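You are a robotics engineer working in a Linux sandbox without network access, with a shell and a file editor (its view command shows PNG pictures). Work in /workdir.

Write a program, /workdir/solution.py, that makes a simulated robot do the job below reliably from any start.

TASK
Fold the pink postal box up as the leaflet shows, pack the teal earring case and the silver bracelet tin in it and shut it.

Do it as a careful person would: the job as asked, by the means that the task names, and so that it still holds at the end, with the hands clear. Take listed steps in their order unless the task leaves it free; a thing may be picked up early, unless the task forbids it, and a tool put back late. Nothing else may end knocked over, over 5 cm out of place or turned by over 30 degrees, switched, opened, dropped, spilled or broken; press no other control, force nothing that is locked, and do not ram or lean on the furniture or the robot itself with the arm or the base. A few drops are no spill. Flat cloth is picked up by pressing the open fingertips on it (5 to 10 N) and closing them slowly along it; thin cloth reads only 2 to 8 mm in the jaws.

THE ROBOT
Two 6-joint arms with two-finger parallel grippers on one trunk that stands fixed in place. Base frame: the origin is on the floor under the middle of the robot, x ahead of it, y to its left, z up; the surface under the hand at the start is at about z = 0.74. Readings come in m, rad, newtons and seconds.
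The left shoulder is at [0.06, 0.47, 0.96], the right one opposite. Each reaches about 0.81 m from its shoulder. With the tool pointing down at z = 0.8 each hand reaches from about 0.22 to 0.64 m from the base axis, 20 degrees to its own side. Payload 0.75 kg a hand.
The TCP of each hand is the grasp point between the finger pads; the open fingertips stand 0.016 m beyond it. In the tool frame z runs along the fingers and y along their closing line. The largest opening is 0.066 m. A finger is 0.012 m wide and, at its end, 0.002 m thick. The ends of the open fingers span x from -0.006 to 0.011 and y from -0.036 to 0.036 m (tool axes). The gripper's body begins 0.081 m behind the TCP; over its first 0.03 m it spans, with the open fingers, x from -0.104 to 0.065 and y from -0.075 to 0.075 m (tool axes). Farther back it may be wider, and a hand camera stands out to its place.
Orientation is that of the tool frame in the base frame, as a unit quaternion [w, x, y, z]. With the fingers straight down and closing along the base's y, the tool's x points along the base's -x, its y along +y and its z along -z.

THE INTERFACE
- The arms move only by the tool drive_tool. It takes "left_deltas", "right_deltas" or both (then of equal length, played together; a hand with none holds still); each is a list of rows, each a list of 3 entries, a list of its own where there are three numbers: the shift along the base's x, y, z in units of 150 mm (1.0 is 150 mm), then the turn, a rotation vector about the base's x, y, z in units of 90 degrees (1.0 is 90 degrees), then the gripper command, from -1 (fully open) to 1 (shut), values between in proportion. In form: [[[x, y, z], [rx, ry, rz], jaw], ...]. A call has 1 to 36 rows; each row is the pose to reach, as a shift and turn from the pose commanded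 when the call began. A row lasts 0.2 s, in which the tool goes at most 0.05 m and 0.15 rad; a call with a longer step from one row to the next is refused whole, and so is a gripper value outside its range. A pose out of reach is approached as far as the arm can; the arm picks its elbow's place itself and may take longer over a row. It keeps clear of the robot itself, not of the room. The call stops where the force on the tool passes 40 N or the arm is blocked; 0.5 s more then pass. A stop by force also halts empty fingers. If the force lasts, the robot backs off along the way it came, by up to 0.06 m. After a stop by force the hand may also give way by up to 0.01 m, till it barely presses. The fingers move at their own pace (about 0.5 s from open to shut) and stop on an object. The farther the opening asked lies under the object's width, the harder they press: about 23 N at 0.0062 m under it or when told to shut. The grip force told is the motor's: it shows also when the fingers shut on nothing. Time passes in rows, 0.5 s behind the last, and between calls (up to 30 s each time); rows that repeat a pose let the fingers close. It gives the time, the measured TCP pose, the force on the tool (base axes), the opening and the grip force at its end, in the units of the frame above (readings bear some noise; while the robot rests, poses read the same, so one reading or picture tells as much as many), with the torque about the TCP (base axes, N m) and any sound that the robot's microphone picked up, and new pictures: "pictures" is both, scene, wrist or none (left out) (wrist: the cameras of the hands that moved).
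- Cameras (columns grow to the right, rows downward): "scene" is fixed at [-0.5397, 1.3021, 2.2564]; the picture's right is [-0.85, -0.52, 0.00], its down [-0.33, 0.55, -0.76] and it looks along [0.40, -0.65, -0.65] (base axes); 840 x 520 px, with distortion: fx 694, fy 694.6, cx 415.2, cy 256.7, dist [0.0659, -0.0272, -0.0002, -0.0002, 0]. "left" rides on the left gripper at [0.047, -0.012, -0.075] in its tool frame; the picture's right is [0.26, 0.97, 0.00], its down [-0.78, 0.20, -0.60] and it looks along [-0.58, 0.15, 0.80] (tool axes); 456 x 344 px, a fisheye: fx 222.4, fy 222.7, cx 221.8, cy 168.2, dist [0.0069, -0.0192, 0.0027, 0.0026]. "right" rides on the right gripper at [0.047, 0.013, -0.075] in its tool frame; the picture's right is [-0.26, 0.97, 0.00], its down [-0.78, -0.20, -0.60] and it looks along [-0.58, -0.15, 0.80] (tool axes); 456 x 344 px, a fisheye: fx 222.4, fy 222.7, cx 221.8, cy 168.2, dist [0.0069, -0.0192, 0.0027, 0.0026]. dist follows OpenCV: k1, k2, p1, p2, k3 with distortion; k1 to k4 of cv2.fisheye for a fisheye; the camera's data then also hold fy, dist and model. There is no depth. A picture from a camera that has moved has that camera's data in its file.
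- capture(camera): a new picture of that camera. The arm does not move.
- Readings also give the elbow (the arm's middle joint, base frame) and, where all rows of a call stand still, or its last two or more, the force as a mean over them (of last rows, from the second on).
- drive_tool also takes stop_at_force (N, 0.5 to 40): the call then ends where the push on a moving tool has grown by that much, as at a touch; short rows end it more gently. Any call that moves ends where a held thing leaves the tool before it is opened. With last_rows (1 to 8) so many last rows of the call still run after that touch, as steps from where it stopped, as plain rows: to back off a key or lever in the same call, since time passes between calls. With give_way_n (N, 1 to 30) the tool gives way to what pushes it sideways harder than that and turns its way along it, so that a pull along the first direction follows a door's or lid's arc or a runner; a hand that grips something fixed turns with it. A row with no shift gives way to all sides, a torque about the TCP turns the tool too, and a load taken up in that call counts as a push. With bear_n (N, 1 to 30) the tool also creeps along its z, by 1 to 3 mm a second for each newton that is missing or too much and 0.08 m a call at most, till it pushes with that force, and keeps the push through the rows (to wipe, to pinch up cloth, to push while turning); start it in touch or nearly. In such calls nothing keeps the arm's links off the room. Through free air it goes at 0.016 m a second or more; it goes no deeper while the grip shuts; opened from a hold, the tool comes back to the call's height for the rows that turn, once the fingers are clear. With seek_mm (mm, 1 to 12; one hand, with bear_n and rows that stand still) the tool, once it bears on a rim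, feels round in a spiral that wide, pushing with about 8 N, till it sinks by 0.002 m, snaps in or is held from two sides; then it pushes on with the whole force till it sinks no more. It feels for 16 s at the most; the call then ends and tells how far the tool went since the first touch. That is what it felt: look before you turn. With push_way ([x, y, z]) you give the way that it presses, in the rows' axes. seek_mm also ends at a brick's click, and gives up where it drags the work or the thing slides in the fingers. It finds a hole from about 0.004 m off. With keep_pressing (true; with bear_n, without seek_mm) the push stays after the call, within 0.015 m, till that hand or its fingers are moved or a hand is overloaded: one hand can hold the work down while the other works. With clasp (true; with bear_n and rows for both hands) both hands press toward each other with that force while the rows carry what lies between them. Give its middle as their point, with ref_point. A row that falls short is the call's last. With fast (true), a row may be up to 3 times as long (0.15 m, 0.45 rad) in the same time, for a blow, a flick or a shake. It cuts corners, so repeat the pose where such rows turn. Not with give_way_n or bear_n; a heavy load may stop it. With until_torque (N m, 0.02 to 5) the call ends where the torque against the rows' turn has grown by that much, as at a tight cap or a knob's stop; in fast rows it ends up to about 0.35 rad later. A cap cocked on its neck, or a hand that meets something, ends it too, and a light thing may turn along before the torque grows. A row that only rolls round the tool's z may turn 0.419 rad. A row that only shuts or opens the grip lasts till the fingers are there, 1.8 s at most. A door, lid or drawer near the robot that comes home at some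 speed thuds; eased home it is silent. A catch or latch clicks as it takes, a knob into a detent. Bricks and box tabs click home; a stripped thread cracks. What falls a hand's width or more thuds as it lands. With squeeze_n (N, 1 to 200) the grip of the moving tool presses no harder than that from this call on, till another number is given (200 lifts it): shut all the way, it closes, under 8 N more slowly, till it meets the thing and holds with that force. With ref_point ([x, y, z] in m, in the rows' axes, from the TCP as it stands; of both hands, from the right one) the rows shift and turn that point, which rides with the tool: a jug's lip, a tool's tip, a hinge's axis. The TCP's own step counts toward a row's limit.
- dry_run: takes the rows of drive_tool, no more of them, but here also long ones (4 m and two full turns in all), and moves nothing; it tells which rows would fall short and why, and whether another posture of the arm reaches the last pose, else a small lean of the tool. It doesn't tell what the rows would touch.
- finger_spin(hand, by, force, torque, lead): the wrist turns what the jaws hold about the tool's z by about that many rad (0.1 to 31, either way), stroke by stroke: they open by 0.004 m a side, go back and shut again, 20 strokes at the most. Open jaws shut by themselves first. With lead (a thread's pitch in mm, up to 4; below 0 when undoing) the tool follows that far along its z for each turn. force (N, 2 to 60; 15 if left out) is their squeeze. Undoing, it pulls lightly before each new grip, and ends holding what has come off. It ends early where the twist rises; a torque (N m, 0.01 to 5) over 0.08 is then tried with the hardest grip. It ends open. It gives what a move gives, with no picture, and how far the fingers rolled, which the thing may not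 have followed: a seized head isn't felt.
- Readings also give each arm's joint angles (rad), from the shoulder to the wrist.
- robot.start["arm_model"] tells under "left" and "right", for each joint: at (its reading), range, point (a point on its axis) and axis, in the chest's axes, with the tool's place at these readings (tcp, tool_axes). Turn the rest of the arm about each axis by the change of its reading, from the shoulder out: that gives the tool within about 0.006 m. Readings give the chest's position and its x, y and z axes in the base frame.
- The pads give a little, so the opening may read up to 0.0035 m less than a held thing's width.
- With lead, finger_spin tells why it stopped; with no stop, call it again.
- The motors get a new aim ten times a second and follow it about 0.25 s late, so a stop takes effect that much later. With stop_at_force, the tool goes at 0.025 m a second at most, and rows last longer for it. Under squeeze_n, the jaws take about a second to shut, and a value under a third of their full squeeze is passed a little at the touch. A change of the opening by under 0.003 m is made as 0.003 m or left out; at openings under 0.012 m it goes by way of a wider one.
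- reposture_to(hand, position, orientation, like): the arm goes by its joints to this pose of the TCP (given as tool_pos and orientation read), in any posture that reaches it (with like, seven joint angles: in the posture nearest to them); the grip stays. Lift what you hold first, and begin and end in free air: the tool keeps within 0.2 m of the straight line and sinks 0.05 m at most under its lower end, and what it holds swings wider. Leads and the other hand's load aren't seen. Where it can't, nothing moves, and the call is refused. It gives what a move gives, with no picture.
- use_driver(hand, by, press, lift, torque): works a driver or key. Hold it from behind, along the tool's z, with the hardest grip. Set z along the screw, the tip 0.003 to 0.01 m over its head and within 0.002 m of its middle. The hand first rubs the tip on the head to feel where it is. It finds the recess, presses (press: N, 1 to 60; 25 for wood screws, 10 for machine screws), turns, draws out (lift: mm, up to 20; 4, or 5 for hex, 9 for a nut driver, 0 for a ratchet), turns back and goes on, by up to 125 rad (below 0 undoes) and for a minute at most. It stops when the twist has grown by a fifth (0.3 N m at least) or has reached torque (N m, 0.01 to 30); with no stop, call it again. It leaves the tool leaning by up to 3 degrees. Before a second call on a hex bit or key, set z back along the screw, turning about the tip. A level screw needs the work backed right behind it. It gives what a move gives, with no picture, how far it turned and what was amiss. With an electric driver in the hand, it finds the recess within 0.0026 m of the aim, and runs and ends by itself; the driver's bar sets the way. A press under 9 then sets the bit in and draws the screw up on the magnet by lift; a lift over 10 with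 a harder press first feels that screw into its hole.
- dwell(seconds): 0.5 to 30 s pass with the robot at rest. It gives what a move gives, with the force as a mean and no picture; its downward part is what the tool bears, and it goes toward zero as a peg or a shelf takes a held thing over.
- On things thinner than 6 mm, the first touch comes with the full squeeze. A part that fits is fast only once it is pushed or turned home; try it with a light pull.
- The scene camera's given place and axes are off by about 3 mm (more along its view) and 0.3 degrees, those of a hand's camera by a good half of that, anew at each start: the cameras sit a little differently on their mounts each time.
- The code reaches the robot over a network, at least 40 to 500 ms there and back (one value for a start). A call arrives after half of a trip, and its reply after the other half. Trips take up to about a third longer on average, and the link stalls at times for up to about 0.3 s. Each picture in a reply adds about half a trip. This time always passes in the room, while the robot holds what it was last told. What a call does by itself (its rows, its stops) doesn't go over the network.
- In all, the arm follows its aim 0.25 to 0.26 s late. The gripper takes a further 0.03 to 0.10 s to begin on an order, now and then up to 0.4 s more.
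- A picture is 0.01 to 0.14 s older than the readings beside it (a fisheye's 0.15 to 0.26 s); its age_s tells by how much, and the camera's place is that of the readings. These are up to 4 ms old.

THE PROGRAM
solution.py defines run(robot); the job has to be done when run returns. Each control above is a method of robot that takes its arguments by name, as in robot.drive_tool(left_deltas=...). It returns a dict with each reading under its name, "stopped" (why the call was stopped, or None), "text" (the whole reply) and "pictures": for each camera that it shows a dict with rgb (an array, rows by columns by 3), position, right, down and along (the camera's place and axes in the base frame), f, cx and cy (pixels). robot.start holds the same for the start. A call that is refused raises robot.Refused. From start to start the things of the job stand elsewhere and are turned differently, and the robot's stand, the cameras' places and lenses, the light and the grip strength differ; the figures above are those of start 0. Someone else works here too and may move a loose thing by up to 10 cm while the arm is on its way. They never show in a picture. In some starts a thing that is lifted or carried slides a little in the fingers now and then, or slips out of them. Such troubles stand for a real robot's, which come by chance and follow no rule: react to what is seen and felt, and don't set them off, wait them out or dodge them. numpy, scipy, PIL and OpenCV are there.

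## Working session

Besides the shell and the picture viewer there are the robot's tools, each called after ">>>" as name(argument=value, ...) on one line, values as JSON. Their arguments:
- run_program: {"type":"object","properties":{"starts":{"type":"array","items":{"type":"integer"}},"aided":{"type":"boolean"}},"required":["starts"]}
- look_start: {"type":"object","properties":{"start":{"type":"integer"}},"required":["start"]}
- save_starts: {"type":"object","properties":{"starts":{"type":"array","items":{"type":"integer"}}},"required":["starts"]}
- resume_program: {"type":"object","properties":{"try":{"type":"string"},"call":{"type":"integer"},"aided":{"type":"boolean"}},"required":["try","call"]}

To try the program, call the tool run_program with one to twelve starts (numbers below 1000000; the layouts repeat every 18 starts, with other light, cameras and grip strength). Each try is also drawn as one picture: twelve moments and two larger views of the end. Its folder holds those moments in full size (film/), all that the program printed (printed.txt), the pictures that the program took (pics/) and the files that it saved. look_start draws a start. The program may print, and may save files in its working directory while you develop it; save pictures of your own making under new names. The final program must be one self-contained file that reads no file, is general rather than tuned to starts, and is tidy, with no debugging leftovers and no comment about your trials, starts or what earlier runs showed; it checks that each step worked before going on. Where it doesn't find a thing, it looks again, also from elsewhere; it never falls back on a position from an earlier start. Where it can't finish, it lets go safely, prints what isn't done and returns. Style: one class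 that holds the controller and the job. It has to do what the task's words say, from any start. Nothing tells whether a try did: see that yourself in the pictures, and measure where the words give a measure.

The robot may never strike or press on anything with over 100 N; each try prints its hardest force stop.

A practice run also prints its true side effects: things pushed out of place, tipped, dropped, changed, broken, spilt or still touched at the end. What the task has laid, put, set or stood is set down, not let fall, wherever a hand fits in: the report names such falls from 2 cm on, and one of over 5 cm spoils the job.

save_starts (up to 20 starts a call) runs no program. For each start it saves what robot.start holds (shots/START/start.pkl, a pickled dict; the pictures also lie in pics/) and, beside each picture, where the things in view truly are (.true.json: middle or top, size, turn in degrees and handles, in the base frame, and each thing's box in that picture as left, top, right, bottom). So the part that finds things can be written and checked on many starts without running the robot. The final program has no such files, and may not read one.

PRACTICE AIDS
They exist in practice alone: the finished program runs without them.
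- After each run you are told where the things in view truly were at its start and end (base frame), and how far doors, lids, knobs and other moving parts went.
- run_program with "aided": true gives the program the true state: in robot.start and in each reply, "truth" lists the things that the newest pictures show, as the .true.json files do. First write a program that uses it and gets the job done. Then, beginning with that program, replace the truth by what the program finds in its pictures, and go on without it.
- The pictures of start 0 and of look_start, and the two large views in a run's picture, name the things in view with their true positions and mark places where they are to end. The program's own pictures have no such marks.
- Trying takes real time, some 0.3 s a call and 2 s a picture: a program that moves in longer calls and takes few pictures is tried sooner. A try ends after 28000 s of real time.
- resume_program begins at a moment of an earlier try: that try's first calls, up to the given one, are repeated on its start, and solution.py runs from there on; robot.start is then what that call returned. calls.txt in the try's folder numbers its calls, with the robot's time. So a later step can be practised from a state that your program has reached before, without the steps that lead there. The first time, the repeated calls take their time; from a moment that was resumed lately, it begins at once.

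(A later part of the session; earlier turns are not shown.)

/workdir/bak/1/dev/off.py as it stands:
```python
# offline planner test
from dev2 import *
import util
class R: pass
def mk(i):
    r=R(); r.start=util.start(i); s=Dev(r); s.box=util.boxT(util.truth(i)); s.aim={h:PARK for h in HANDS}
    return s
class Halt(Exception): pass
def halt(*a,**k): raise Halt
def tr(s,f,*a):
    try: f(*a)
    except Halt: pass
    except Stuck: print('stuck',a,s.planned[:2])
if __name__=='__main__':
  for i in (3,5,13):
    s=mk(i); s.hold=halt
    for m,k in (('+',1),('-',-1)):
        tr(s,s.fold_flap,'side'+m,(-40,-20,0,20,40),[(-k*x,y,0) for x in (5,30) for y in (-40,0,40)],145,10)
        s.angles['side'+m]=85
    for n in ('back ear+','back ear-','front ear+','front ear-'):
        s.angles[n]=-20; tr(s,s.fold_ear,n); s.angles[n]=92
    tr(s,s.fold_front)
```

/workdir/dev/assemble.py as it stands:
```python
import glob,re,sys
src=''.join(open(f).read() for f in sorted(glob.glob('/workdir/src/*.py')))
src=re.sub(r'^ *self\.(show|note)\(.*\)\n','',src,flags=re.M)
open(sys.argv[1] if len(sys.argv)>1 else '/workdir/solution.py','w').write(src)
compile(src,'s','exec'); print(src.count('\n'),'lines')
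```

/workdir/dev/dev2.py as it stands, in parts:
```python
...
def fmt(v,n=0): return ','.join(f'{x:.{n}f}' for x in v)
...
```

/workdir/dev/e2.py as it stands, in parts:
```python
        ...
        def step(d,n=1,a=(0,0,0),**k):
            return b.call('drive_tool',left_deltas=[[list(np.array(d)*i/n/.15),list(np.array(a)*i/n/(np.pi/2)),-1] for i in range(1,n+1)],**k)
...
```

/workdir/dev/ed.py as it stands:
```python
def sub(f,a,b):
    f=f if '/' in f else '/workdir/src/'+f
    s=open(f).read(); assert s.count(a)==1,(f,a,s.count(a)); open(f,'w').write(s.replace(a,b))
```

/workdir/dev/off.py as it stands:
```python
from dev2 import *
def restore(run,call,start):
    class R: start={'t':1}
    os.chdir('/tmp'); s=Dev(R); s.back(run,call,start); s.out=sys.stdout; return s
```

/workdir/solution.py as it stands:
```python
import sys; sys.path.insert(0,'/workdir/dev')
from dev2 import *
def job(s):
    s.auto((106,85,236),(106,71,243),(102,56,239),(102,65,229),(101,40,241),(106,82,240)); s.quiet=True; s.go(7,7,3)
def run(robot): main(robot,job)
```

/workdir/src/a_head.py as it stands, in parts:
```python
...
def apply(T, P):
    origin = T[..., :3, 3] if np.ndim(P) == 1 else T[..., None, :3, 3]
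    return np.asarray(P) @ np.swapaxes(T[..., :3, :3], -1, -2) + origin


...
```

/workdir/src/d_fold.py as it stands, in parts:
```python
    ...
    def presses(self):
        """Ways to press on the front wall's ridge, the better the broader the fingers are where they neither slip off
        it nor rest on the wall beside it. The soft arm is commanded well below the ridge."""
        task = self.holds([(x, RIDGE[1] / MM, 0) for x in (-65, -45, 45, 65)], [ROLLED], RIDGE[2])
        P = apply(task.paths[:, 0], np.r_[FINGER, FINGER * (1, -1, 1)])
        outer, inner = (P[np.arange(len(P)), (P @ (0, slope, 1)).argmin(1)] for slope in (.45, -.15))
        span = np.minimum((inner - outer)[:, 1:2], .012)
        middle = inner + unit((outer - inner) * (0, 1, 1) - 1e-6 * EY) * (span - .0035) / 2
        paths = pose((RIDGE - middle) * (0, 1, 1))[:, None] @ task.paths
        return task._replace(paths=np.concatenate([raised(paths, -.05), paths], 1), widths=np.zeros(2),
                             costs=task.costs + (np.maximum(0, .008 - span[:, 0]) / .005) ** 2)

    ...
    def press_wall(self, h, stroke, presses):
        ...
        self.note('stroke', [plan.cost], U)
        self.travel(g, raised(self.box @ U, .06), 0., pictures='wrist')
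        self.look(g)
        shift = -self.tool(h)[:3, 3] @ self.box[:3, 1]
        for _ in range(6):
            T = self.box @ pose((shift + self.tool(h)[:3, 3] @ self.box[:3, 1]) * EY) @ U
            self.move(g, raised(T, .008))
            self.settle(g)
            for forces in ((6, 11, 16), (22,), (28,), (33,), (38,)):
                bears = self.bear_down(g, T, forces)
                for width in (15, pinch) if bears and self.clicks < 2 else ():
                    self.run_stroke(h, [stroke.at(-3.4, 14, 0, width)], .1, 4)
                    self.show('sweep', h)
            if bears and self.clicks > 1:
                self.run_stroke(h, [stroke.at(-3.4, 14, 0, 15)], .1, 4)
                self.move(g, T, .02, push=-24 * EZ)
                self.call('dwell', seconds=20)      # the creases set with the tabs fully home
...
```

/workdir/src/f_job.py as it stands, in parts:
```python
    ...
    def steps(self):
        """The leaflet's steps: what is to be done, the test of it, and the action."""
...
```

```bash
cd /workdir && mkdir -p bak/14 && cp -r src bak/14/ && cat > /tmp/x.py <<'E'
from ed import sub
sub('d_fold.py',"((6, 11, 16), (22,), (28,), (33,), (38,))","((6, 11, 16), (22,), (28,), (33,))")
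sub('d_fold.py',"(np.maximum(0, .008 - span[:, 0]) / .005) ** 2","(np.maximum(0, .007 - span[:, 0]) / .003) ** 2")
sub('d_fold.py',"for slope in (.45, -.15))","for slope in (.35, -.15))")
E
PYTHONPATH=dev python3 /tmp/x.py && cat dev/pl.py && cat dev/dev2.py | head -120
```

```text
# pl.py run,start,call,step ... : plan a step offline (slides are assumed to work)
from off import *
class Done(Exception): pass
for a in sys.argv[1:]:
    run,st,call,k=map(int,a.split(',')); s=restore(run,call,st); s.mishaps={h:[] for h in HANDS}; t=time.time()
    def slide(way,s=s): step=gap(way[-1],way[0])[[0,1,5]]; print('  slide',fmt(step[:2],2),round(np.degrees(step[2])),'bow',fmt((way[4]-(way[0]+way[-1])/2)[:2,3],2),end=';'); s.box=way[-1]
    def stop(*a,**k): raise Done
    s.slide=slide; s.hold=s.travel=s.park=stop; s.p=lambda *a:print(*a,end=' ')
    print(a,end=' ')
    try: list(s.steps())[k][2]()
    except Done: pass
    except Stuck as e: print('STUCK',e,end='')
    print(f'[{time.time()-t:.0f}s]')
import sys, pickle, os, glob, time, copy
SRC=''.join(open(f).read() for f in sorted(glob.glob('/workdir/src/[a-y]_*.py')))
_p=f'/tmp/_all_{os.getpid()}.py'; open(_p,'w').write(SRC)
exec(compile(SRC,_p,'exec'))
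sys.path.insert(0,'/workdir/dev')
np.set_printoptions(suppress=True,precision=3,linewidth=200)
TN={'back wall':'back','front wall':'front','left side':'side-','right side':'side+','wall top':'top','inner wall':'inner','left back ear':'back ear-','right back ear':'back ear+','left front ear':'front ear-','right front ear':'front ear+','lid':'lid','lid flap':'flap','left lid wing':'wing-','right lid wing':'wing+'}
AB={'back ear-':'eB-','back ear+':'eB+','front ear-':'eF-','front ear+':'eF+','side-':'s-','side+':'s+','wing-':'w-','wing+':'w+'}
def flat_pose(x,y,yaw): return pose((x,y,TABLE),rot(EZ*yaw))
def fmt(v,n=0): return ','.join(f'{x:.{n}f}' for x in v)
class Dev(BoxPacker):
    """truth is only printed, never used"""
    quiet=True; tpose=None; stepno=0
    def __init__(s,robot):
        s.log=[('start',{},robot.start,None)]; s.ncall=0; s.states={}; s.fits=[]; s.shown={}; s.t0=time.time()
        if robot.start.get('t',1)==0: super().__init__(robot)
        else: s.robot=robot; s.now=robot.start
        s.T={}; s.tang={}; s.upd(robot.start); s.out=open('detail.txt','w')
    def p(s,*a): print(*a,file=s.out,flush=True)
    def upd(s,r):
        if r.get('truth'):
            s.seen={}
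            for t in r['truth']:
                n=t['name'].replace('pink postal box','').strip(); s.T[n]=t
                if n in TN: s.tang[TN[n]]=t['now']; s.seen[TN[n]]=t
            if len(s.seen)>=3: s.tpose=s.fitbox()
    def titems(s):
        return {k:pose(np.array(s.T[n]['centre'])-EZ*.009,turn(EZ,s.T[n]['yaw'])) for k,n in (('case','teal earring case'),('tin','silver bracelet tin'))}
    def fitbox(s):
        F=panel_frames(s.tang); A=np.array([F[n][:3,3] for n in s.seen]); B=np.array([t['pivot'] for t in s.seen.values()])
        a,b=A.mean(0),B.mean(0); A=A-a; B=B-b
        yaw=np.arctan2((A[:,0]*B[:,1]-A[:,1]*B[:,0]).sum(),(A[:,:2]*B[:,:2]).sum())
        p=b-rot(EZ*yaw)@a
        return flat_pose(p[0],p[1],yaw)
    def call(s,name,**k):
        r=super().call(name,**k); s.ncall+=1; s.upd(r)
        for l in r.get('text','').split('\n'):
            if l and "stops so far" not in l and not l.startswith(('left_','right_','chest','t:','left joints','right joints')) and name!='capture': s.p('   >>',s.ncall,l[:150])
        s.log.append((name,{},{k:v for k,v in r.items() if k not in('pictures','truth')},dict(cmd=dict(s.cmd),tool={h:s.tool(h) for h in HANDS},box=s.box,tpose=s.tpose,tang=dict(s.tang),angles=dict(s.angles),n=s.ncall)))
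        return r
    def save(s):
        s.states[s.ncall]=pickle.dumps({k:v for k,v in s.__dict__.items() if k not in('robot','log','states','sightings','lens','out','fits','t0')})
    def back(s,run,call,start=None):
        f=glob.glob(f'/workdir/runs/{run:03d}_start'+('*' if start is None else str(start)))[0]
        st=pickle.load(open(f+'/states.pkl','rb')); s.__dict__.update(pickle.loads(st[call])); s.now={k:v for k,v in s.now.items() if k!='pictures'}
        s.lens={h:s.unpack(v) for h,v in st['lens'].items()}; s.sightings=[]; s.__dict__.setdefault('packed',{}); s.__dict__.setdefault('barred',[]); s.bounds=np.maximum(s.limits[:, 0] + .02, [-9, -9, BEND + .3, -9, .15, -9]), s.limits[:, 1] - .02; s.__dict__.setdefault('mishaps',{h:[] for h in HANDS}); s.__dict__.setdefault('former',dict(s.angles)); s.__dict__.setdefault('locked',{n:89.6 for n in LINKS if n.startswith(('front','top','inner','side')) and s.clicks>1}); s.angles.update(s.locked)
        for v in s.lens.values(): v.cover=v.hidden
    def auto(s,*cands):
        t=s.now['t']
        for run,start,call in cands:
            st=pickle.load(open(glob.glob(f'/workdir/runs/{run:03d}_start{start}')[0]+'/states.pkl','rb'))
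            if abs(pickle.loads(st[call])['now']['t']-t)<1.5 and np.allclose(pickle.loads(st[call])['now']['left_tool_pos'],s.now['left_tool_pos'],atol=2e-3): return s.back(run,call,start)
        raise Exception(f'no state at t={t}')
    @staticmethod
    def pack_view(v): return (v.pic,v.T,v.hand,v.q,v.hidden)
    @staticmethod
    def unpack(p):
        v=View(*p[:4]); v.hidden=p[4]; v.cover|=v.hidden; return v
    def dump(s):
        for e in s.log[1:]: e[2].pop('pictures',None); e[2].pop('truth',None)
        s.states['lens']={h:s.pack_view(v) for h,v in s.lens.items()}
        pickle.dump((s.log,s.mount),open('log.pkl','wb')); pickle.dump(s.states,open('states.pkl','wb')); pickle.dump(s.fits,open('fits.pkl','wb'))
    def perr(s,B):
        if s.tpose is None: return ''
        d=gap(inv(s.tpose)@B,np.eye(4)); return f'{fmt(d[:3]*1e3)},{np.degrees(d[5]):.1f}'
    def note(s,what,*a):
        n=f'#{s.ncall}'
        if what=='step': s.save(); s.p(f'== {a[0]} {n} t={s.now["t"]:.0f} real={time.time()-s.t0:.0f}')
        elif what=='plan': s.p(f'plan {a[0].hand} {a[0].cost:.1f} at {fmt(s.box[:2,3],2)},{np.degrees(heading(s.box))%360:.0f}')
        elif what=='stroke': s.p(f'  stroke {fmt(a[0])} hold {fmt(apply(a[1],EZ*TIP)[:2]*1e3)} z {fmt(a[1][:3,2],1)}')
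        elif what=='slide': s.p(f'slide {n} {a[0].hand} {a[0].cost:.1f} by {fmt(a[1][:2],2)},{np.degrees(a[1][2]):.0f}')
        elif what=='route':
            if a[0]>1.5: s.p(f'  route {n} cost {a[0]:.1f} lack {fmt(a[1]*1e3)}')
        elif what=='sight': s.p(f'  sight {a[0].hand[0]} {a[1].share:.2f} {a[1].count}'); s.fits.append(dict(what=what,n=s.ncall,views=[s.pack_view(a[0])],fit=a[1]._asdict(),tpose=s.tpose,tang=dict(s.tang)))
        elif what=='still': s.p('still',np.array(a[0])*1e3,''.join(a[1]))
        elif what=='calib': s.p(f'calib {n} rms {np.sqrt(np.mean(a[0]**2)):.2f} box {s.perr(s.box)}',*[h[0]+' '+fmt(np.degrees(s.calib[h][:6]),1) for h in HANDS])
        elif what=='marks': s.p(f'pad {fmt(a[0][:2,3],3)} {a[1]:.2f} leaflet {fmt(a[2][:2,3],3)},{np.degrees(heading(a[2])):.0f} {a[3]:.2f}')
        elif what in('look','inspect'):
            V,f=a; B=V[0].T@inv(f.cameras[0])@f.box if what=='look' else f.box
            ang=' '.join(f'{AB.get(k,k)}={v:.0f}'+(f'({s.tang[k]:.0f})' if k in s.tang else '')+('!' if abs(v-s.tang.get(k,v))>4 else '') for k,v in f.angles.items() if k in s.loose or what=='inspect' and abs(v-s.tang.get(k,v))>2.5)
            s.p(f'  {what} {n} {V[0].hand[0] if what=="look" else ""} sh {f.share:.2f} n {f.count} err {s.perr(B)} {ang}')
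            s.fits.append(dict(what=what,n=s.ncall,views=[s.pack_view(v) for v in V],fit=f._asdict(),tpose=s.tpose,tang=dict(s.tang),box=s.box,angles=dict(s.angles),loose=dict(s.loose)))
        elif what=='locate':
            t=s.T.get({'earring case':'teal earring case','bracelet tin':'silver bracelet tin'}[a[0]])
            s.p(f'  locate {n} {a[0][-4:]} {a[3]:.2f} at {fmt(a[2][:2,3],3)}',f"err {fmt((a[2][:2,3]-t['centre'][:2])*1e3)},{(np.degrees(heading(a[2]))-t['yaw']+45)%90-45:.0f}" if t else '')
            s.fits.append(dict(what=what,n=s.ncall,name=a[0],views=[s.pack_view(a[1])],T=a[2],contrast=a[3],truth=t))
        else: s.p(what,n,*a)
    def recover(s):
        import traceback; s.p('RECOVER',s.ncall,sys.exc_info()[1],[x.name for x in traceback.extract_tb(sys.exc_info()[2])[1:]]); super().recover()
    def show(s,label,h=None,y=0,cam=None):
        if s.quiet is True or s.quiet and label not in s.quiet or s.tpose is None: return
        for c in (cam or h or 'scene').split(): s.call('capture',camera=c)
        b=s.T.get('',{})
        txt=f"    {label:6s}#{s.ncall} box {s.perr(s.box)}"+(f" t{b['tilt']}" if b.get('tilt') else '')+' '+' '.join(f'{AB.get(k,k)}={v:.0f}' for k,v in s.tang.items() if abs(v-s.shown.get(k,0))>.8)
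        s.shown.update({k:v for k,v in s.tang.items() if abs(v-s.shown.get(k,0))>.8})
        if h:
            T=inv(s.tpose)@s.tool(h); x=(4.5-5.5*np.tanh(8*T[2,0]))*MM
            txt+=f" | {h[0]} {fmt(apply(T,[x,y,TIP])*1000,1)} F {fmt(s.box[:3,:3].T@s.now[h+'_contact_force'])} w{s.now[h+'_grip_width']*1000:.0f}"
        s.p(txt)
    def work(s):
        super().work(); s.save(); s.p('END',s.ncall,'t',s.now['t'],'real',round(time.time()-s.t0))
    def go(s,first=0,last=99,tries=5):
        for k,step in enumerate(s.steps()):
            if first<=k<=last: s.stepno=k; s.achieve(*step,tries=tries)
        s.save(); s.p('END',s.ncall,'t',s.now['t'],'real',round(time.time()-s.t0))
def main(robot,f):
    s=Dev(robot)
    try: f(s)
    except Stuck as e:
        import traceback; s.p('STUCK',s.ncall,e,[(x.name,x.lineno) for x in traceback.extract_tb(e.__traceback__)[2:]]); print('STUCK',e)
    finally: s.dump()
_back=Dev.back
def _b(s,*a):
    _back(s,*a); s.blocks.setdefault('pad',(s.pad,np.r_[-.054,-.094,-.02],np.r_[.054,.094,-.005]))
Dev.back=_b
```

```bash
cd /workdir/dev && cat > /tmp/q.py <<'E'
from off import *
class Done(Exception): pass
for a in sys.argv[1:]:
    run,st,call,k=map(int,a.split(',')); s=restore(run,call,st); s.mishaps={h:[] for h in HANDS}; t=time.time()
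    def slide(way,s=s): step=gap(way[-1],way[0])[[0,1,5]]; print('  slide',fmt(step[:2],2),round(np.degrees(step[2])),end=';'); s.box=way[-1]
    def stop(*a,**k): raise Done
    arr=s.arrange
    def arrange(task,*partners):
        plan=arr(task,*partners); U=partners[-1].paths[plan.others[-1],-1]
        print(' press cost',round(partners[-1].costs[plan.others[-1]],1),'x',fmt(U[:3,0],2),'z',fmt(U[:3,2],2),'at',fmt(apply(U,EZ*TIP)*1e3),end=' '); return plan
    s.slide=slide; s.arrange=arrange; s.hold=s.travel=s.park=stop; s.p=lambda *a:print(*a,end=' ')
    print(a,end=' ')
    try: list(s.steps())[k][2]()
    except Done: pass
    except Stuck as e: print('STUCK',e,end='')
    print(f'[{time.time()-t:.0f}s]')
E
PYTHONPATH=. python3 /tmp/q.py 106,85,236,7 106,71,243,7 102,56,239,7 102,65,229,7 101,40,241,7 106,82,240,7
```

```text
Traceback (most recent call last):
  File "/tmp/q.py", line 1, in <module>
    from off import *
  File "/workdir/dev/off.py", line 1, in <module>
    from dev2 import *
  File "/workdir/dev/dev2.py", line 4, in <module>
    exec(compile(SRC,_p,'exec'))
    ~~~~^^^^^^^^^^^^^^^^^^^^^^^^
  File "/tmp/_all_17725.py", line 12, in <module>
    import cv2
ModuleNotFoundError: No module named 'cv2'
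```

```bash
cd /workdir/dev && echo $PYTHONPATH && cp /tmp/q.py ./pq.py && python3 pq.py 106,85,236,7 106,71,243,7 102,56,239,7 102,65,229,7 101,40,241,7 106,82,240,7
```

```text
106,85,236,7 plan left 6.1 at 0.33,0.09,192  press cost 1.9 x -0.81,0.52,-0.26 z 0.07,-0.37,-0.93 at 73,-62,65   stroke -30,0,-20,1 hold -1,29 z -0.1,-0.8,-0.6 [3s]
106,71,243,7   slide 0.02,-0.06 24;plan right 1.9 at 0.41,-0.01,331  press cost 0.0 x 0.41,-0.90,0.12 z 0.16,-0.06,-0.98 at -65,-52,62   stroke 30,0,20,-1 hold -0,34 z -0.1,-0.6,-0.8 [7s]
102,56,239,7   slide -0.04,-0.00 12;plan left 2.1 at 0.38,0.01,203  press cost 0.2 x 0.37,0.89,-0.26 z -0.35,-0.13,-0.93 at 41,-60,64   stroke -30,0,-20,1 hold -0,34 z -0.1,-0.7,-0.7 [8s]
102,65,229,7   slide 0.04,-0.06 12;plan right 2.9 at 0.45,-0.03,314  press cost 0.0 x 0.41,-0.90,0.12 z 0.16,-0.06,-0.98 at -65,-52,62   stroke 15,0,30,-1 hold -20,24 z 0.4,-0.1,-0.9 [6s]
101,40,241,7 plan right 3.3 at 0.40,0.03,317  press cost 0.0 x 0.41,-0.90,0.12 z 0.16,-0.06,-0.98 at -65,-52,62   stroke 15,0,30,-1 hold 1,28 z 0.1,-0.7,-0.7 [1s]
106,82,240,7 plan left 6.2 at 0.35,0.12,182  press cost 0.6 x 0.87,-0.50,-0.00 z -0.28,-0.48,-0.83 at 41,-56,63   stroke -30,0,-20,1 hold -1,27 z -0.1,-0.6,-0.8 [3s]
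```

>>> resume_program(try="106_start85", call=236, aided=true)

```text
start 85: the program ran to its end; ended at 934 s after 56 calls; force stops 0; side effects: none; picture: runs/111_start85/film.png
truly, at the start (base frame, m): pink postal box middle [0.318, 0.14, 0.741], turned -131.0 degrees; teal earring case middle [0.663, -0.146, 0.757], turned 71.0 degrees; pink postal box inside top [0.32, 0.139, 0.743], turned -131.0 degrees; silver bracelet tin middle [0.581, -0.108, 0.757], turned 65.0 degrees; pink postal box left side middle [0.394, 0.228, 0.741], turned to -0.0 degrees (shut 90.0, open 0.0); pink postal box left back ear middle [0.46, 0.17, 0.741], turned to 0.0 degrees (shut 90.0, open 0.0); pink postal box back wall middle [0.387, 0.081, 0.741], turned to -0.0 degrees (shut 90.0, open 0.0); pink postal box left front ear middle [0.327, 0.285, 0.741], turned to -0.0 degrees (shut 90.0, open 0.0); pink postal box front wall middle [0.25, 0.199, 0.741], turned to -0.0 degrees (shut 90.0, open 0.0); pink postal box left lid wing middle [0.521, 0.101, 0.741], turned to 0.0 degrees (shut 90.0, open 0.0); pink postal box lid middle [0.452, 0.025, 0.741], turned to -0.0 degrees (shut 90.0, open 0.0); pink postal box wall top middle [0.225, 0.221, 0.741], turned to -0.0 degrees (shut 90.0, open 0.0); pink postal box right side middle [0.243, 0.053, 0.741], turned to -0.0 degrees (shut 90.0, open 0.0); pink postal box right back ear middle [0.309, -0.005, 0.741], turned to 0.0 degrees (shut 90.0, open 0.0); pink postal box inner wall middle [0.201, 0.241, 0.741], turned to -0.0 degrees (shut 90.0, open 0.0); pink postal box right front ear middle [0.177, 0.11, 0.741], turned to -0.0 degrees (shut 90.0, open 0.0)
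truly, at the end (base frame, m): pink postal box middle [0.328, 0.092, 0.742], turned -168.0 degrees; teal earring case middle [0.663, -0.146, 0.757], turned 71.0 degrees; pink postal box inside top [0.329, 0.09, 0.743], turned -168.0 degrees; silver bracelet tin middle [0.581, -0.108, 0.757], turned 65.0 degrees; pink postal box left back ear middle [0.395, 0.047, 0.77], turned to 90.6 degrees (shut 90.0, open 0.0); pink postal box wall top middle [0.316, 0.149, 0.8], turned to 84.2 degrees (shut 90.0, open 0.0); pink postal box right side middle [0.243, 0.074, 0.771], turned to 89.5 degrees (shut 90.0, open 0.0); pink postal box right back ear middle [0.284, 0.024, 0.771], turned to 91.9 degrees (shut 90.0, open 0.0); pink postal box left side middle [0.412, 0.11, 0.771], turned to 91.2 degrees (shut 90.0, open 0.0); pink postal box inner wall middle [0.317, 0.146, 0.772], turned to 95.1 degrees (shut 90.0, open 0.0); pink postal box front wall middle [0.316, 0.153, 0.771], turned to 89.5 degrees (shut 90.0, open 0.0); pink postal box back wall middle [0.347, 0.003, 0.742], turned to -0.0 degrees (shut 90.0, open 0.0); pink postal box left front ear middle [0.372, 0.161, 0.77], turned to 89.6 degrees (shut 90.0, open 0.0); pink postal box lid middle [0.364, -0.081, 0.742], turned to 0.0 degrees (shut 90.0, open 0.0); pink postal box left lid wing middle [0.466, -0.062, 0.742], turned to 0.2 degrees (shut 90.0, open 0.0); pink postal box right lid wing middle [0.264, -0.104, 0.742], turned to 0.0 degrees (shut 90.0, open 0.0)
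truly, parts that move: pink postal box left side turns from 90 (shut) to 0 (open) degrees: -0 at the start, -0 to 91.9 on the way, 91.2 at the end; pink postal box left back ear turns from 90 (shut) to 0 (open) degrees: 0 at the start, 0 to 91.1 on the way, 90.6 at the end; pink postal box back wall turns from 90 (shut) to 0 (open) degrees: -0 at the start, -0.9 to 2 on the way, -0 at the end; pink postal box left front ear turns from 90 (shut) to 0 (open) degrees: -0 at the start, -0 to 90.1 on the way, 89.6 at the end; pink postal box front wall turns from 90 (shut) to 0 (open) degrees: -0 at the start, -0.1 to 90.5 on the way, 89.5 at the end; pink postal box left lid wing turns from 90 (shut) to 0 (open) degrees: 0 at the start, 0 to 0.2 on the way, 0.2 at the end; pink postal box lid turns from 90 (shut) to 0 (open) degrees: -0 at the start, -0.2 to 0.1 on the way, 0 at the end; pink postal box wall top turns from 90 (shut) to 0 (open) degrees: -0 at the start, -0 to 85.3 on the way, 84.2 at the end
```

```bash
cd /workdir && ./d.sh 111 85 | tail -30; cat s.sh d.sh e.sh; cat dev/dev_solution.py
```

```text
== locking the inner wall #236 t=784 real=0
plan left 6.1 at 0.33,0.09,192
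  stroke -30,0,-20,1 hold -1,29 z -0.1,-0.8,-0.6
  look #238 r sh 0.90 n 164 err 0,2,-0,-0.2 
  look #242 l sh 0.79 n 142 err 1,2,-0,-0.2 
  stroke 4 hold 73,-62 z 0.1,-0.4,-0.9
  look #266 r sh 0.97 n 78 err 1,2,-0,-0.1 
   >> 279 heard: click, click
press #283 True 2
  inspect #292  sh 0.84 n 464 err 1,1,0,-0.3 top=90(84)! inner=90(95)!
END 292 t 932.9 real 74
#!/bin/bash
for d in runs/$(printf %03d $1)_start*; do f=$d/detail.txt; echo "${d##*start}: $(grep '^==' $f | awk '{printf "%s ", substr($2,1,2) substr($4,1,2)}' | tr ' ' '\n' | uniq -c | awk '{printf "%s%s ",$2,$1}')| plans $(grep '^plan' $f | awk '$3>3{printf "%s ", $3}')| slides $(grep -c '^slide' $f) | $(grep END $f)"; done
#!/bin/bash
# d.sh RUN [START] : detail of a run
d=$(ls -d /workdir/runs/$(printf %03d $1)_start${2:-*} | head -1); cut -c1-${W:-175} $d/detail.txt; tail -n 6 $d/printed.txt | cut -c1-200
#!/bin/bash
# e.sh RUN START FROMPATTERN [N lines]
./d.sh $1 $2 | grep -v "sight\|^wary\|^edge" | sed 's/top=90(8.)! inner=\(89\|90\)(9.)!//' | sed -n "/$3/,\$p" | head -${4:-60} | cut -c1-${W:-150}
import sys; sys.path.insert(0,'/workdir/dev')
from dev2 import *
def job(s):
    s.quiet=True; s.work()
def run(robot): main(robot,job)
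```

```bash
cd /workdir && cp dev/dev_solution.py solution.py && python3 dev/assemble.py /tmp/s.py && python3 dev/unused.py /tmp/s.py
```

```text
1881 lines
unused method __init__
unused method __init__
unused method __init__
unused global run
```

>>> run_program(starts=[202,204,208,209,210,211,212,213,214,215,198,200], aided=true)

```text
start 202: the program ran to its end; ended at 1490 s after 534 calls; force stops 0; side effects: none; picture: runs/112_start202/film.png
truly, at the start (base frame, m): pink postal box middle [0.321, 0.15, 0.741], turned -161.0 degrees; teal earring case middle [0.659, -0.179, 0.757], turned 65.0 degrees; pink postal box inside top [0.322, 0.148, 0.743], turned -161.0 degrees; silver bracelet tin middle [0.583, -0.132, 0.757], turned 59.0 degrees; pink postal box back wall middle [0.351, 0.064, 0.741], turned to -0.0 degrees (shut 90.0, open 0.0); pink postal box front wall middle [0.292, 0.235, 0.741], turned to -0.0 degrees (shut 90.0, open 0.0); pink postal box left side middle [0.431, 0.188, 0.741], turned to -0.0 degrees (shut 90.0, open 0.0); pink postal box right side middle [0.212, 0.112, 0.741], turned to -0.0 degrees (shut 90.0, open 0.0); pink postal box left back ear middle [0.459, 0.105, 0.741], turned to 0.0 degrees (shut 90.0, open 0.0); pink postal box right back ear middle [0.241, 0.029, 0.741], turned to 0.0 degrees (shut 90.0, open 0.0); pink postal box wall top middle [0.281, 0.266, 0.741], turned to -0.0 degrees (shut 90.0, open 0.0); pink postal box left front ear middle [0.402, 0.27, 0.741], turned to -0.0 degrees (shut 90.0, open 0.0); pink postal box right front ear middle [0.184, 0.195, 0.741], turned to -0.0 degrees (shut 90.0, open 0.0); pink postal box lid middle [0.379, -0.017, 0.741], turned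 to -0.0 degrees (shut 90.0, open 0.0); pink postal box inner wall middle [0.271, 0.296, 0.741], turned to -0.0 degrees (shut 90.0, open 0.0); pink postal box left lid wing middle [0.477, 0.014, 0.741], turned to 0.0 degrees (shut 90.0, open 0.0)
truly, at the end (base frame, m): leaflet middle [0.592, 0.387, 0.873], turned -34.0 degrees
truly, parts that move: pink postal box back wall turns from 90 (shut) to 0 (open) degrees: -0 at the start, -1.1 to 90.5 on the way, 88 at the end; pink postal box front wall turns from 90 (shut) to 0 (open) degrees: -0 at the start, -0 to 90.5 on the way, 89.5 at the end; pink postal box left side turns from 90 (shut) to 0 (open) degrees: -0 at the start, -0 to 157.1 on the way, 91 at the end; pink postal box right side turns from 90 (shut) to 0 (open) degrees: -0 at the start, -0 to 151.2 on the way, 90.6 at the end; pink postal box left back ear turns from 90 (shut) to 0 (open) degrees: 0 at the start, -64.9 to 156.4 on the way, 89.5 at the end; pink postal box right back ear turns from 90 (shut) to 0 (open) degrees: 0 at the start, -44.7 to 154.6 on the way, 89.5 at the end; pink postal box wall top turns from 90 (shut) to 0 (open) degrees: -0 at the start, -0 to 98.2 on the way, 88.2 at the end; pink postal box left front ear turns from 90 (shut) to 0 (open) degrees: -0 at the start, -64.9 to 152.9 on the way, 89.6 at the end
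The box is folded, packed and shut.

start 204: the program ran to its end; ended at 1627 s after 542 calls; force stops 0; side effects: none; picture: runs/112_start204/film.png
truly, at the start (base frame, m): pink postal box middle [0.3, 0.159, 0.741], turned -137.0 degrees; teal earring case middle [0.567, -0.157, 0.757], turned -50.0 degrees; pink postal box inside top [0.301, 0.157, 0.743], turned -137.0 degrees; silver bracelet tin middle [0.642, -0.107, 0.757], turned -56.0 degrees; pink postal box left side middle [0.384, 0.238, 0.741], turned to -0.0 degrees (shut 90.0, open 0.0); pink postal box left back ear middle [0.444, 0.174, 0.741], turned to 0.0 degrees (shut 90.0, open 0.0); pink postal box back wall middle [0.362, 0.093, 0.741], turned to -0.0 degrees (shut 90.0, open 0.0); pink postal box left front ear middle [0.324, 0.302, 0.741], turned to -0.0 degrees (shut 90.0, open 0.0); pink postal box left lid wing middle [0.498, 0.099, 0.741], turned to 0.0 degrees (shut 90.0, open 0.0); pink postal box lid middle [0.421, 0.031, 0.741], turned to -0.0 degrees (shut 90.0, open 0.0); pink postal box front wall middle [0.238, 0.225, 0.741], turned to -0.0 degrees (shut 90.0, open 0.0); pink postal box wall top middle [0.215, 0.248, 0.741], turned to -0.0 degrees (shut 90.0, open 0.0); pink postal box right side middle [0.216, 0.079, 0.741], turned to -0.0 degrees (shut 90.0, open 0.0); pink postal box right back ear middle [0.276, 0.016, 0.741], turned to 0.0 degrees (shut 90.0, open 0.0); pink postal box inner wall middle [0.193, 0.271, 0.741], turned to -0.0 degrees (shut 90.0, open 0.0); pink postal box right lid wing middle [0.349, -0.042, 0.741], turned to 0.0 degrees (shut 90.0, open 0.0)
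truly, at the end (base frame, m): pink postal box middle [0.324, 0.076, 0.741], turned -154.0 degrees; pink postal box inside top [0.324, 0.075, 0.743], turned -154.0 degrees; pink postal box wall top middle [0.298, 0.129, 0.8], turned to 86.0 degrees (shut 90.0, open 0.0); pink postal box front wall middle [0.296, 0.132, 0.771], turned to 89.5 degrees (shut 90.0, open 0.0); pink postal box inner wall middle [0.3, 0.125, 0.771], turned to 93.3 degrees (shut 90.0, open 0.0); pink postal box lid flap middle [0.302, 0.121, 0.769], turned to 84.6 degrees (shut 90.0, open 0.0); pink postal box left side middle [0.401, 0.114, 0.771], turned to 89.9 degrees (shut 90.0, open 0.0); pink postal box left lid wing middle [0.398, 0.107, 0.775], turned to 93.6 degrees (shut 90.0, open 0.0)
truly, parts that move: pink postal box left side turns from 90 (shut) to 0 (open) degrees: -0 at the start, -0 to 156.7 on the way, 89.9 at the end; pink postal box left back ear turns from 90 (shut) to 0 (open) degrees: 0 at the start, -63.6 to 155 on the way, 89.5 at the end; pink postal box back wall turns from 90 (shut) to 0 (open) degrees: -0 at the start, -0.8 to 90.5 on the way, 88 at the end; pink postal box left front ear turns from 90 (shut) to 0 (open) degrees: -0 at the start, -63.7 to 153.4 on the way, 89.6 at the end; pink postal box left lid wing turns from 90 (shut) to 0 (open) degrees: 0 at the start, 0 to 167.7 on the way, 93.6 at the end; pink postal box lid turns from 90 (shut) to 0 (open) degrees: -0 at the start, -0.3 to 95.4 on the way, 95.2 at the end; pink postal box front wall turns from 90 (shut) to 0 (open) degrees: -0 at the start, -0 to 90.5 on the way, 89.5 at the end; pink postal box wall top turns from 90 (shut) to 0 (open) degrees: -0 at the start, -3.1 to 97 on the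 way, 86 at the end
The box is folded, packed and shut.

start 208: the program ran to its end; ended at 1719 s after 531 calls; force stops 0; side effects: none; picture: runs/112_start208/film.png
truly, at the start (base frame, m): pink postal box middle [0.374, 0.208, 0.741], turned -169.0 degrees; teal earring case middle [0.648, -0.132, 0.757], turned 81.0 degrees; pink postal box inside top [0.374, 0.207, 0.743], turned -169.0 degrees; silver bracelet tin middle [0.562, -0.108, 0.757], turned 75.0 degrees; pink postal box front wall middle [0.356, 0.297, 0.741], turned to -0.0 degrees (shut 90.0, open 0.0); pink postal box left side middle [0.487, 0.231, 0.741], turned to -0.0 degrees (shut 90.0, open 0.0); pink postal box left front ear middle [0.47, 0.317, 0.741], turned to -0.0 degrees (shut 90.0, open 0.0); pink postal box wall top middle [0.35, 0.329, 0.741], turned to -0.0 degrees (shut 90.0, open 0.0); pink postal box back wall middle [0.392, 0.119, 0.741], turned to -0.0 degrees (shut 90.0, open 0.0); pink postal box left back ear middle [0.504, 0.145, 0.741], turned to 0.0 degrees (shut 90.0, open 0.0); pink postal box inner wall middle [0.343, 0.36, 0.741], turned to -0.0 degrees (shut 90.0, open 0.0); leaflet middle [0.628, 0.37, 0.873], turned -62.0 degrees; pink postal box right side middle [0.26, 0.185, 0.741], turned to -0.0 degrees (shut 90.0, open 0.0); pink postal box right front ear middle [0.243, 0.271, 0.741], turned to -0.0 degrees (shut 90.0, open 0.0); pink postal box right back ear middle [0.278, 0.1, 0.741], turned to 0.0 degrees (shut 90.0, open 0.0); pink postal box lid middle [0.408, 0.035, 0.741], turned to -0.0 degrees (shut 90.0, open 0.0)
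truly, at the end (base frame, m): pink postal box inside top [0.313, 0.085, 0.743], turned -158.0 degrees; pink postal box wall top middle [0.29, 0.141, 0.8], turned to 83.4 degrees (shut 90.0, open 0.0); leaflet middle [0.628, 0.37, 0.873], turned -62.0 degrees; pink postal box front wall middle [0.289, 0.144, 0.771], turned to 89.6 degrees (shut 90.0, open 0.0); pink postal box inner wall middle [0.291, 0.137, 0.772], turned to 95.8 degrees (shut 90.0, open 0.0); pink postal box lid flap middle [0.293, 0.133, 0.769], turned to 84.9 degrees (shut 90.0, open 0.0); pink postal box left side middle [0.392, 0.12, 0.771], turned to 90.5 degrees (shut 90.0, open 0.0); pink postal box left lid wing middle [0.388, 0.112, 0.776], turned to 95.5 degrees (shut 90.0, open 0.0); pink postal box lid middle [0.315, 0.08, 0.797], turned to 94.9 degrees (shut 90.0, open 0.0)
truly, parts that move: pink postal box front wall turns from 90 (shut) to 0 (open) degrees: -0 at the start, -0 to 90.4 on the way, 89.6 at the end; pink postal box left side turns from 90 (shut) to 0 (open) degrees: -0 at the start, -0 to 157.9 on the way, 90.5 at the end; pink postal box left front ear turns from 90 (shut) to 0 (open) degrees: -0 at the start, -67 to 150.4 on the way, 89.6 at the end; pink postal box wall top turns from 90 (shut) to 0 (open) degrees: -0 at the start, -0.1 to 98.6 on the way, 83.4 at the end; pink postal box back wall turns from 90 (shut) to 0 (open) degrees: -0 at the start, -0.8 to 90.5 on the way, 88 at the end; pink postal box left back ear turns from 90 (shut) to 0 (open) degrees: 0 at the start, -66.9 to 153.6 on the way, 89.5 at the end; pink postal box inner wall turns from 90 (shut) to 0 (open) degrees: -0 at the start, -0 to 109.6 on the way, 95.8 at the end; pink postal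 box right side turns from 90 (shut) to 0 (open) degrees: -0 at the start, -0 to 154.7 on the way, 89.8 at the end
The box is folded, packed and shut.

start 209: the program ran to its end; ended at 1676 s after 560 calls; force stops 0; side effects: none; picture: runs/112_start209/film.png
truly, at the start (base frame, m): pink postal box middle [0.357, 0.196, 0.741], turned -153.0 degrees; pink postal box inside top [0.357, 0.194, 0.743], turned -153.0 degrees; silver bracelet tin middle [0.67, -0.167, 0.757], turned -145.0 degrees; pink postal box left side middle [0.46, 0.248, 0.741], turned to -0.0 degrees (shut 90.0, open 0.0); pink postal box left front ear middle [0.42, 0.326, 0.741], turned to -0.0 degrees (shut 90.0, open 0.0); pink postal box front wall middle [0.315, 0.276, 0.741], turned to -0.0 degrees (shut 90.0, open 0.0); pink postal box left back ear middle [0.499, 0.17, 0.741], turned to 0.0 degrees (shut 90.0, open 0.0); pink postal box wall top middle [0.301, 0.305, 0.741], turned to -0.0 degrees (shut 90.0, open 0.0); pink postal box inner wall middle [0.286, 0.334, 0.741], turned to -0.0 degrees (shut 90.0, open 0.0); pink postal box back wall middle [0.398, 0.115, 0.741], turned to -0.0 degrees (shut 90.0, open 0.0); leaflet middle [0.65, 0.416, 0.873], turned -32.0 degrees; pink postal box right side middle [0.254, 0.143, 0.741], turned to -0.0 degrees (shut 90.0, open 0.0); pink postal box right front ear middle [0.214, 0.221, 0.741], turned to -0.0 degrees (shut 90.0, open 0.0); pink postal box left lid wing middle [0.53, 0.083, 0.741], turned to 0.0 degrees (shut 90.0, open 0.0); pink postal box lid middle [0.437, 0.039, 0.741], turned to -0.0 degrees (shut 90.0, open 0.0); pink postal box right back ear middle [0.294, 0.065, 0.741], turned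 to 0.0 degrees (shut 90.0, open 0.0)
truly, at the end (base frame, m): pink postal box inside top [0.37, 0.063, 0.743], turned -137.0 degrees; pink postal box left front ear middle [0.371, 0.146, 0.771], turned to 89.6 degrees (shut 90.0, open 0.0); pink postal box wall top middle [0.329, 0.107, 0.8], turned to 85.5 degrees (shut 90.0, open 0.0); leaflet middle [0.65, 0.416, 0.873], turned -32.0 degrees; pink postal box front wall middle [0.327, 0.109, 0.771], turned to 89.5 degrees (shut 90.0, open 0.0); pink postal box inner wall middle [0.331, 0.104, 0.771], turned to 93.8 degrees (shut 90.0, open 0.0); pink postal box lid flap middle [0.335, 0.101, 0.769], turned to 84.7 degrees (shut 90.0, open 0.0)
truly, parts that move: pink postal box left side turns from 90 (shut) to 0 (open) degrees: -0 at the start, -0 to 154.5 on the way, 89.9 at the end; pink postal box left front ear turns from 90 (shut) to 0 (open) degrees: -0 at the start, -56.8 to 154.8 on the way, 89.6 at the end; pink postal box front wall turns from 90 (shut) to 0 (open) degrees: -0 at the start, -0.2 to 90.5 on the way, 89.5 at the end; pink postal box left back ear turns from 90 (shut) to 0 (open) degrees: 0 at the start, -56.7 to 150.9 on the way, 89.5 at the end; pink postal box wall top turns from 90 (shut) to 0 (open) degrees: -0 at the start, -0 to 97 on the way, 85.5 at the end; pink postal box inner wall turns from 90 (shut) to 0 (open) degrees: -0 at the start, -0.1 to 109.4 on the way, 93.8 at the end; pink postal box back wall turns from 90 (shut) to 0 (open) degrees: -0 at the start, -1.2 to 90.5 on the way, 88 at the end; pink postal box right side turns from 90 (shut) to 0 (open) degrees: -0 at the start, -0 to 152 on the way, 89.8 at the end
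The box is folded, packed and shut.

start 210: the program ran to its end; ended at 1487 s after 512 calls; force stops 0; side effects: none; picture: runs/112_start210/film.png
truly, at the start (base frame, m): pink postal box middle [0.322, 0.154, 0.741], turned -112.0 degrees; teal earring case middle [0.597, -0.185, 0.757], turned -98.0 degrees; pink postal box inside top [0.324, 0.154, 0.743], turned -112.0 degrees; silver bracelet tin middle [0.685, -0.207, 0.757], turned -104.0 degrees; pink postal box back wall middle [0.407, 0.121, 0.741], turned to -0.0 degrees (shut 90.0, open 0.0); pink postal box right side middle [0.28, 0.047, 0.741], turned to -0.0 degrees (shut 90.0, open 0.0); pink postal box right back ear middle [0.361, 0.015, 0.741], turned to 0.0 degrees (shut 90.0, open 0.0); pink postal box lid middle [0.486, 0.09, 0.741], turned to -0.0 degrees (shut 90.0, open 0.0); pink postal box front wall middle [0.238, 0.188, 0.741], turned to -0.0 degrees (shut 90.0, open 0.0); pink postal box right lid wing middle [0.451, -0.007, 0.741], turned to 0.0 degrees (shut 90.0, open 0.0); pink postal box right front ear middle [0.198, 0.079, 0.741], turned to -0.0 degrees (shut 90.0, open 0.0); pink postal box left back ear middle [0.446, 0.23, 0.741], turned to 0.0 degrees (shut 90.0, open 0.0); pink postal box left side middle [0.365, 0.262, 0.741], turned to -0.0 degrees (shut 90.0, open 0.0); pink postal box wall top middle [0.208, 0.2, 0.741], turned to -0.0 degrees (shut 90.0, open 0.0); pink postal box left lid wing middle [0.527, 0.184, 0.741], turned to 0.0 degrees (shut 90.0, open 0.0); pink postal box inner wall middle [0.178, 0.211, 0.741], turned to -0.0 degrees (shut 90.0, open 0.0)
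truly, at the end (base frame, m): pink postal box middle [0.374, -0.049, 0.741], turned 16.0 degrees; pink postal box inside top [0.373, -0.047, 0.743], turned 16.0 degrees; leaflet middle [0.568, 0.332, 0.873], turned -32.0 degrees; pink postal box wall top middle [0.39, -0.105, 0.8], turned to 83.5 degrees (shut 90.0, open 0.0)
truly, parts that move: pink postal box back wall turns from 90 (shut) to 0 (open) degrees: -0 at the start, -1.7 to 90.5 on the way, 88 at the end; pink postal box right side turns from 90 (shut) to 0 (open) degrees: -0 at the start, -0 to 152.2 on the way, 89.9 at the end; pink postal box right back ear turns from 90 (shut) to 0 (open) degrees: 0 at the start, -48 to 153.5 on the way, 89.5 at the end; pink postal box lid turns from 90 (shut) to 0 (open) degrees: -0 at the start, -1.2 to 95.4 on the way, 95.3 at the end; pink postal box front wall turns from 90 (shut) to 0 (open) degrees: -0 at the start, -0 to 90.4 on the way, 89.6 at the end; pink postal box right lid wing turns from 90 (shut) to 0 (open) degrees: 0 at the start, 0 to 165.9 on the way, 95.5 at the end; pink postal box right front ear turns from 90 (shut) to 0 (open) degrees: -0 at the start, -48 to 155 on the way, 89.6 at the end; pink postal box left back ear turns from 90 (shut) to 0 (open) degrees: 0 at the start, -64.7 to 153.7 on the way, 89.5 at the end
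The box is folded, packed and shut.

start 211: the program ran to its end; ended at 1484 s after 513 calls; force stops 0; side effects: none; picture: runs/112_start211/film.png
truly, at the start (base frame, m): pink postal box middle [0.318, 0.14, 0.741], turned -131.0 degrees; teal earring case middle [0.663, -0.146, 0.757], turned 71.0 degrees; pink postal box inside top [0.32, 0.139, 0.743], turned -131.0 degrees; silver bracelet tin middle [0.581, -0.108, 0.757], turned 65.0 degrees; pink postal box front wall middle [0.25, 0.199, 0.741], turned to -0.0 degrees (shut 90.0, open 0.0); pink postal box back wall middle [0.387, 0.081, 0.741], turned to -0.0 degrees (shut 90.0, open 0.0); pink postal box left side middle [0.394, 0.228, 0.741], turned to -0.0 degrees (shut 90.0, open 0.0); pink postal box right side middle [0.243, 0.053, 0.741], turned to -0.0 degrees (shut 90.0, open 0.0); pink postal box wall top middle [0.225, 0.221, 0.741], turned to -0.0 degrees (shut 90.0, open 0.0); pink postal box left front ear middle [0.327, 0.285, 0.741], turned to -0.0 degrees (shut 90.0, open 0.0); pink postal box left back ear middle [0.46, 0.17, 0.741], turned to 0.0 degrees (shut 90.0, open 0.0); pink postal box right front ear middle [0.177, 0.11, 0.741], turned to -0.0 degrees (shut 90.0, open 0.0); pink postal box right back ear middle [0.309, -0.005, 0.741], turned to 0.0 degrees (shut 90.0, open 0.0); pink postal box inner wall middle [0.201, 0.241, 0.741], turned to -0.0 degrees (shut 90.0, open 0.0); pink postal box lid middle [0.452, 0.025, 0.741], turned to -0.0 degrees (shut 90.0, open 0.0); pink postal box left lid wing middle [0.521, 0.101, 0.741], turned to 0.0 degrees (shut 90.0, open 0.0)
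truly, at the end (base frame, m): pink postal box inside top [0.315, 0.077, 0.743], turned -150.0 degrees; pink postal box wall top middle [0.285, 0.129, 0.8], turned to 85.6 degrees (shut 90.0, open 0.0); pink postal box front wall middle [0.283, 0.132, 0.771], turned to 89.6 degrees (shut 90.0, open 0.0); pink postal box inner wall middle [0.287, 0.126, 0.771], turned to 94.6 degrees (shut 90.0, open 0.0); pink postal box lid flap middle [0.289, 0.122, 0.769], turned to 83.5 degrees (shut 90.0, open 0.0); pink postal box left side middle [0.389, 0.122, 0.771], turned to 89.9 degrees (shut 90.0, open 0.0); leaflet middle [0.638, 0.293, 0.873], turned -57.0 degrees; pink postal box left lid wing middle [0.386, 0.113, 0.775], turned to 97.0 degrees (shut 90.0, open 0.0); pink postal box lid middle [0.318, 0.072, 0.796], turned to 95.2 degrees (shut 90.0, open 0.0)
truly, parts that move: pink postal box front wall turns from 90 (shut) to 0 (open) degrees: -0 at the start, -0.1 to 90.5 on the way, 89.6 at the end; pink postal box back wall turns from 90 (shut) to 0 (open) degrees: -0 at the start, -1 to 90.5 on the way, 88 at the end; pink postal box left side turns from 90 (shut) to 0 (open) degrees: -0 at the start, -0 to 151.6 on the way, 89.9 at the end; pink postal box right side turns from 90 (shut) to 0 (open) degrees: -0 at the start, -0 to 150 on the way, 90 at the end; pink postal box wall top turns from 90 (shut) to 0 (open) degrees: -0 at the start, -0 to 97.6 on the way, 85.6 at the end; pink postal box left front ear turns from 90 (shut) to 0 (open) degrees: -0 at the start, -47 to 151.7 on the way, 89.6 at the end; pink postal box left back ear turns from 90 (shut) to 0 (open) degrees: 0 at the start, -46.9 to 152.3 on the way, 89.5 at the end; pink postal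 box right front ear turns from 90 (shut) to 0 (open) degrees: -0 at the start, -40.1 to 155 on the way, 89.6 at the end
packing the earring case: the hand does not get to its place
The box is folded, packed and shut.

start 212: the program ran to its end; ended at 1489 s after 504 calls; force stops 0; side effects: none; picture: runs/112_start212/film.png
truly, at the start (base frame, m): pink postal box middle [0.341, 0.102, 0.741], turned -156.0 degrees; teal earring case middle [0.666, -0.165, 0.757], turned 180.0 degrees; pink postal box inside top [0.342, 0.101, 0.743], turned -156.0 degrees; silver bracelet tin middle [0.656, -0.255, 0.757], turned 174.0 degrees; pink postal box back wall middle [0.378, 0.02, 0.741], turned to -0.0 degrees (shut 90.0, open 0.0); pink postal box right side middle [0.236, 0.054, 0.741], turned to -0.0 degrees (shut 90.0, open 0.0); pink postal box front wall middle [0.303, 0.185, 0.741], turned to -0.0 degrees (shut 90.0, open 0.0); pink postal box right back ear middle [0.272, -0.025, 0.741], turned to 0.0 degrees (shut 90.0, open 0.0); pink postal box left side middle [0.446, 0.15, 0.741], turned to -0.0 degrees (shut 90.0, open 0.0); pink postal box left back ear middle [0.482, 0.07, 0.741], turned to 0.0 degrees (shut 90.0, open 0.0); pink postal box lid middle [0.414, -0.058, 0.741], turned to -0.0 degrees (shut 90.0, open 0.0); pink postal box wall top middle [0.29, 0.214, 0.741], turned to -0.0 degrees (shut 90.0, open 0.0); pink postal box right front ear middle [0.199, 0.134, 0.741], turned to -0.0 degrees (shut 90.0, open 0.0); pink postal box left front ear middle [0.41, 0.23, 0.741], turned to -0.0 degrees (shut 90.0, open 0.0); pink postal box right lid wing middle [0.322, -0.103, 0.741], turned to 0.0 degrees (shut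 90.0, open 0.0); pink postal box inner wall middle [0.277, 0.243, 0.741], turned to -0.0 degrees (shut 90.0, open 0.0)
truly, at the end (base frame, m): pink postal box inside top [0.33, 0.054, 0.743], turned -140.0 degrees; leaflet middle [0.572, 0.36, 0.873], turned -41.0 degrees; pink postal box wall top middle [0.291, 0.1, 0.8], turned to 84.5 degrees (shut 90.0, open 0.0); pink postal box front wall middle [0.289, 0.102, 0.771], turned to 89.5 degrees (shut 90.0, open 0.0); pink postal box inner wall middle [0.293, 0.097, 0.772], turned to 94.8 degrees (shut 90.0, open 0.0); pink postal box left side middle [0.394, 0.111, 0.771], turned to 91.0 degrees (shut 90.0, open 0.0)
truly, parts that move: pink postal box back wall turns from 90 (shut) to 0 (open) degrees: -0 at the start, -0.6 to 90.5 on the way, 88 at the end; pink postal box right side turns from 90 (shut) to 0 (open) degrees: -0 at the start, -0 to 147.2 on the way, 89.9 at the end; pink postal box front wall turns from 90 (shut) to 0 (open) degrees: -0 at the start, -0.2 to 90.5 on the way, 89.5 at the end; pink postal box right back ear turns from 90 (shut) to 0 (open) degrees: 0 at the start, -28.2 to 153 on the way, 89.5 at the end; pink postal box left side turns from 90 (shut) to 0 (open) degrees: -0 at the start, -0 to 158.7 on the way, 91 at the end; pink postal box left back ear turns from 90 (shut) to 0 (open) degrees: 0 at the start, -71.2 to 155.7 on the way, 89.5 at the end; pink postal box lid turns from 90 (shut) to 0 (open) degrees: -0 at the start, -0.9 to 95.4 on the way, 95.3 at the end; pink postal box wall top turns from 90 (shut) to 0 (open) degrees: -0 at the start, -0.1 to 90.5 on the way, 84.5 at the end
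packing the bracelet tin: the box is not where it was
The box is folded, packed and shut.

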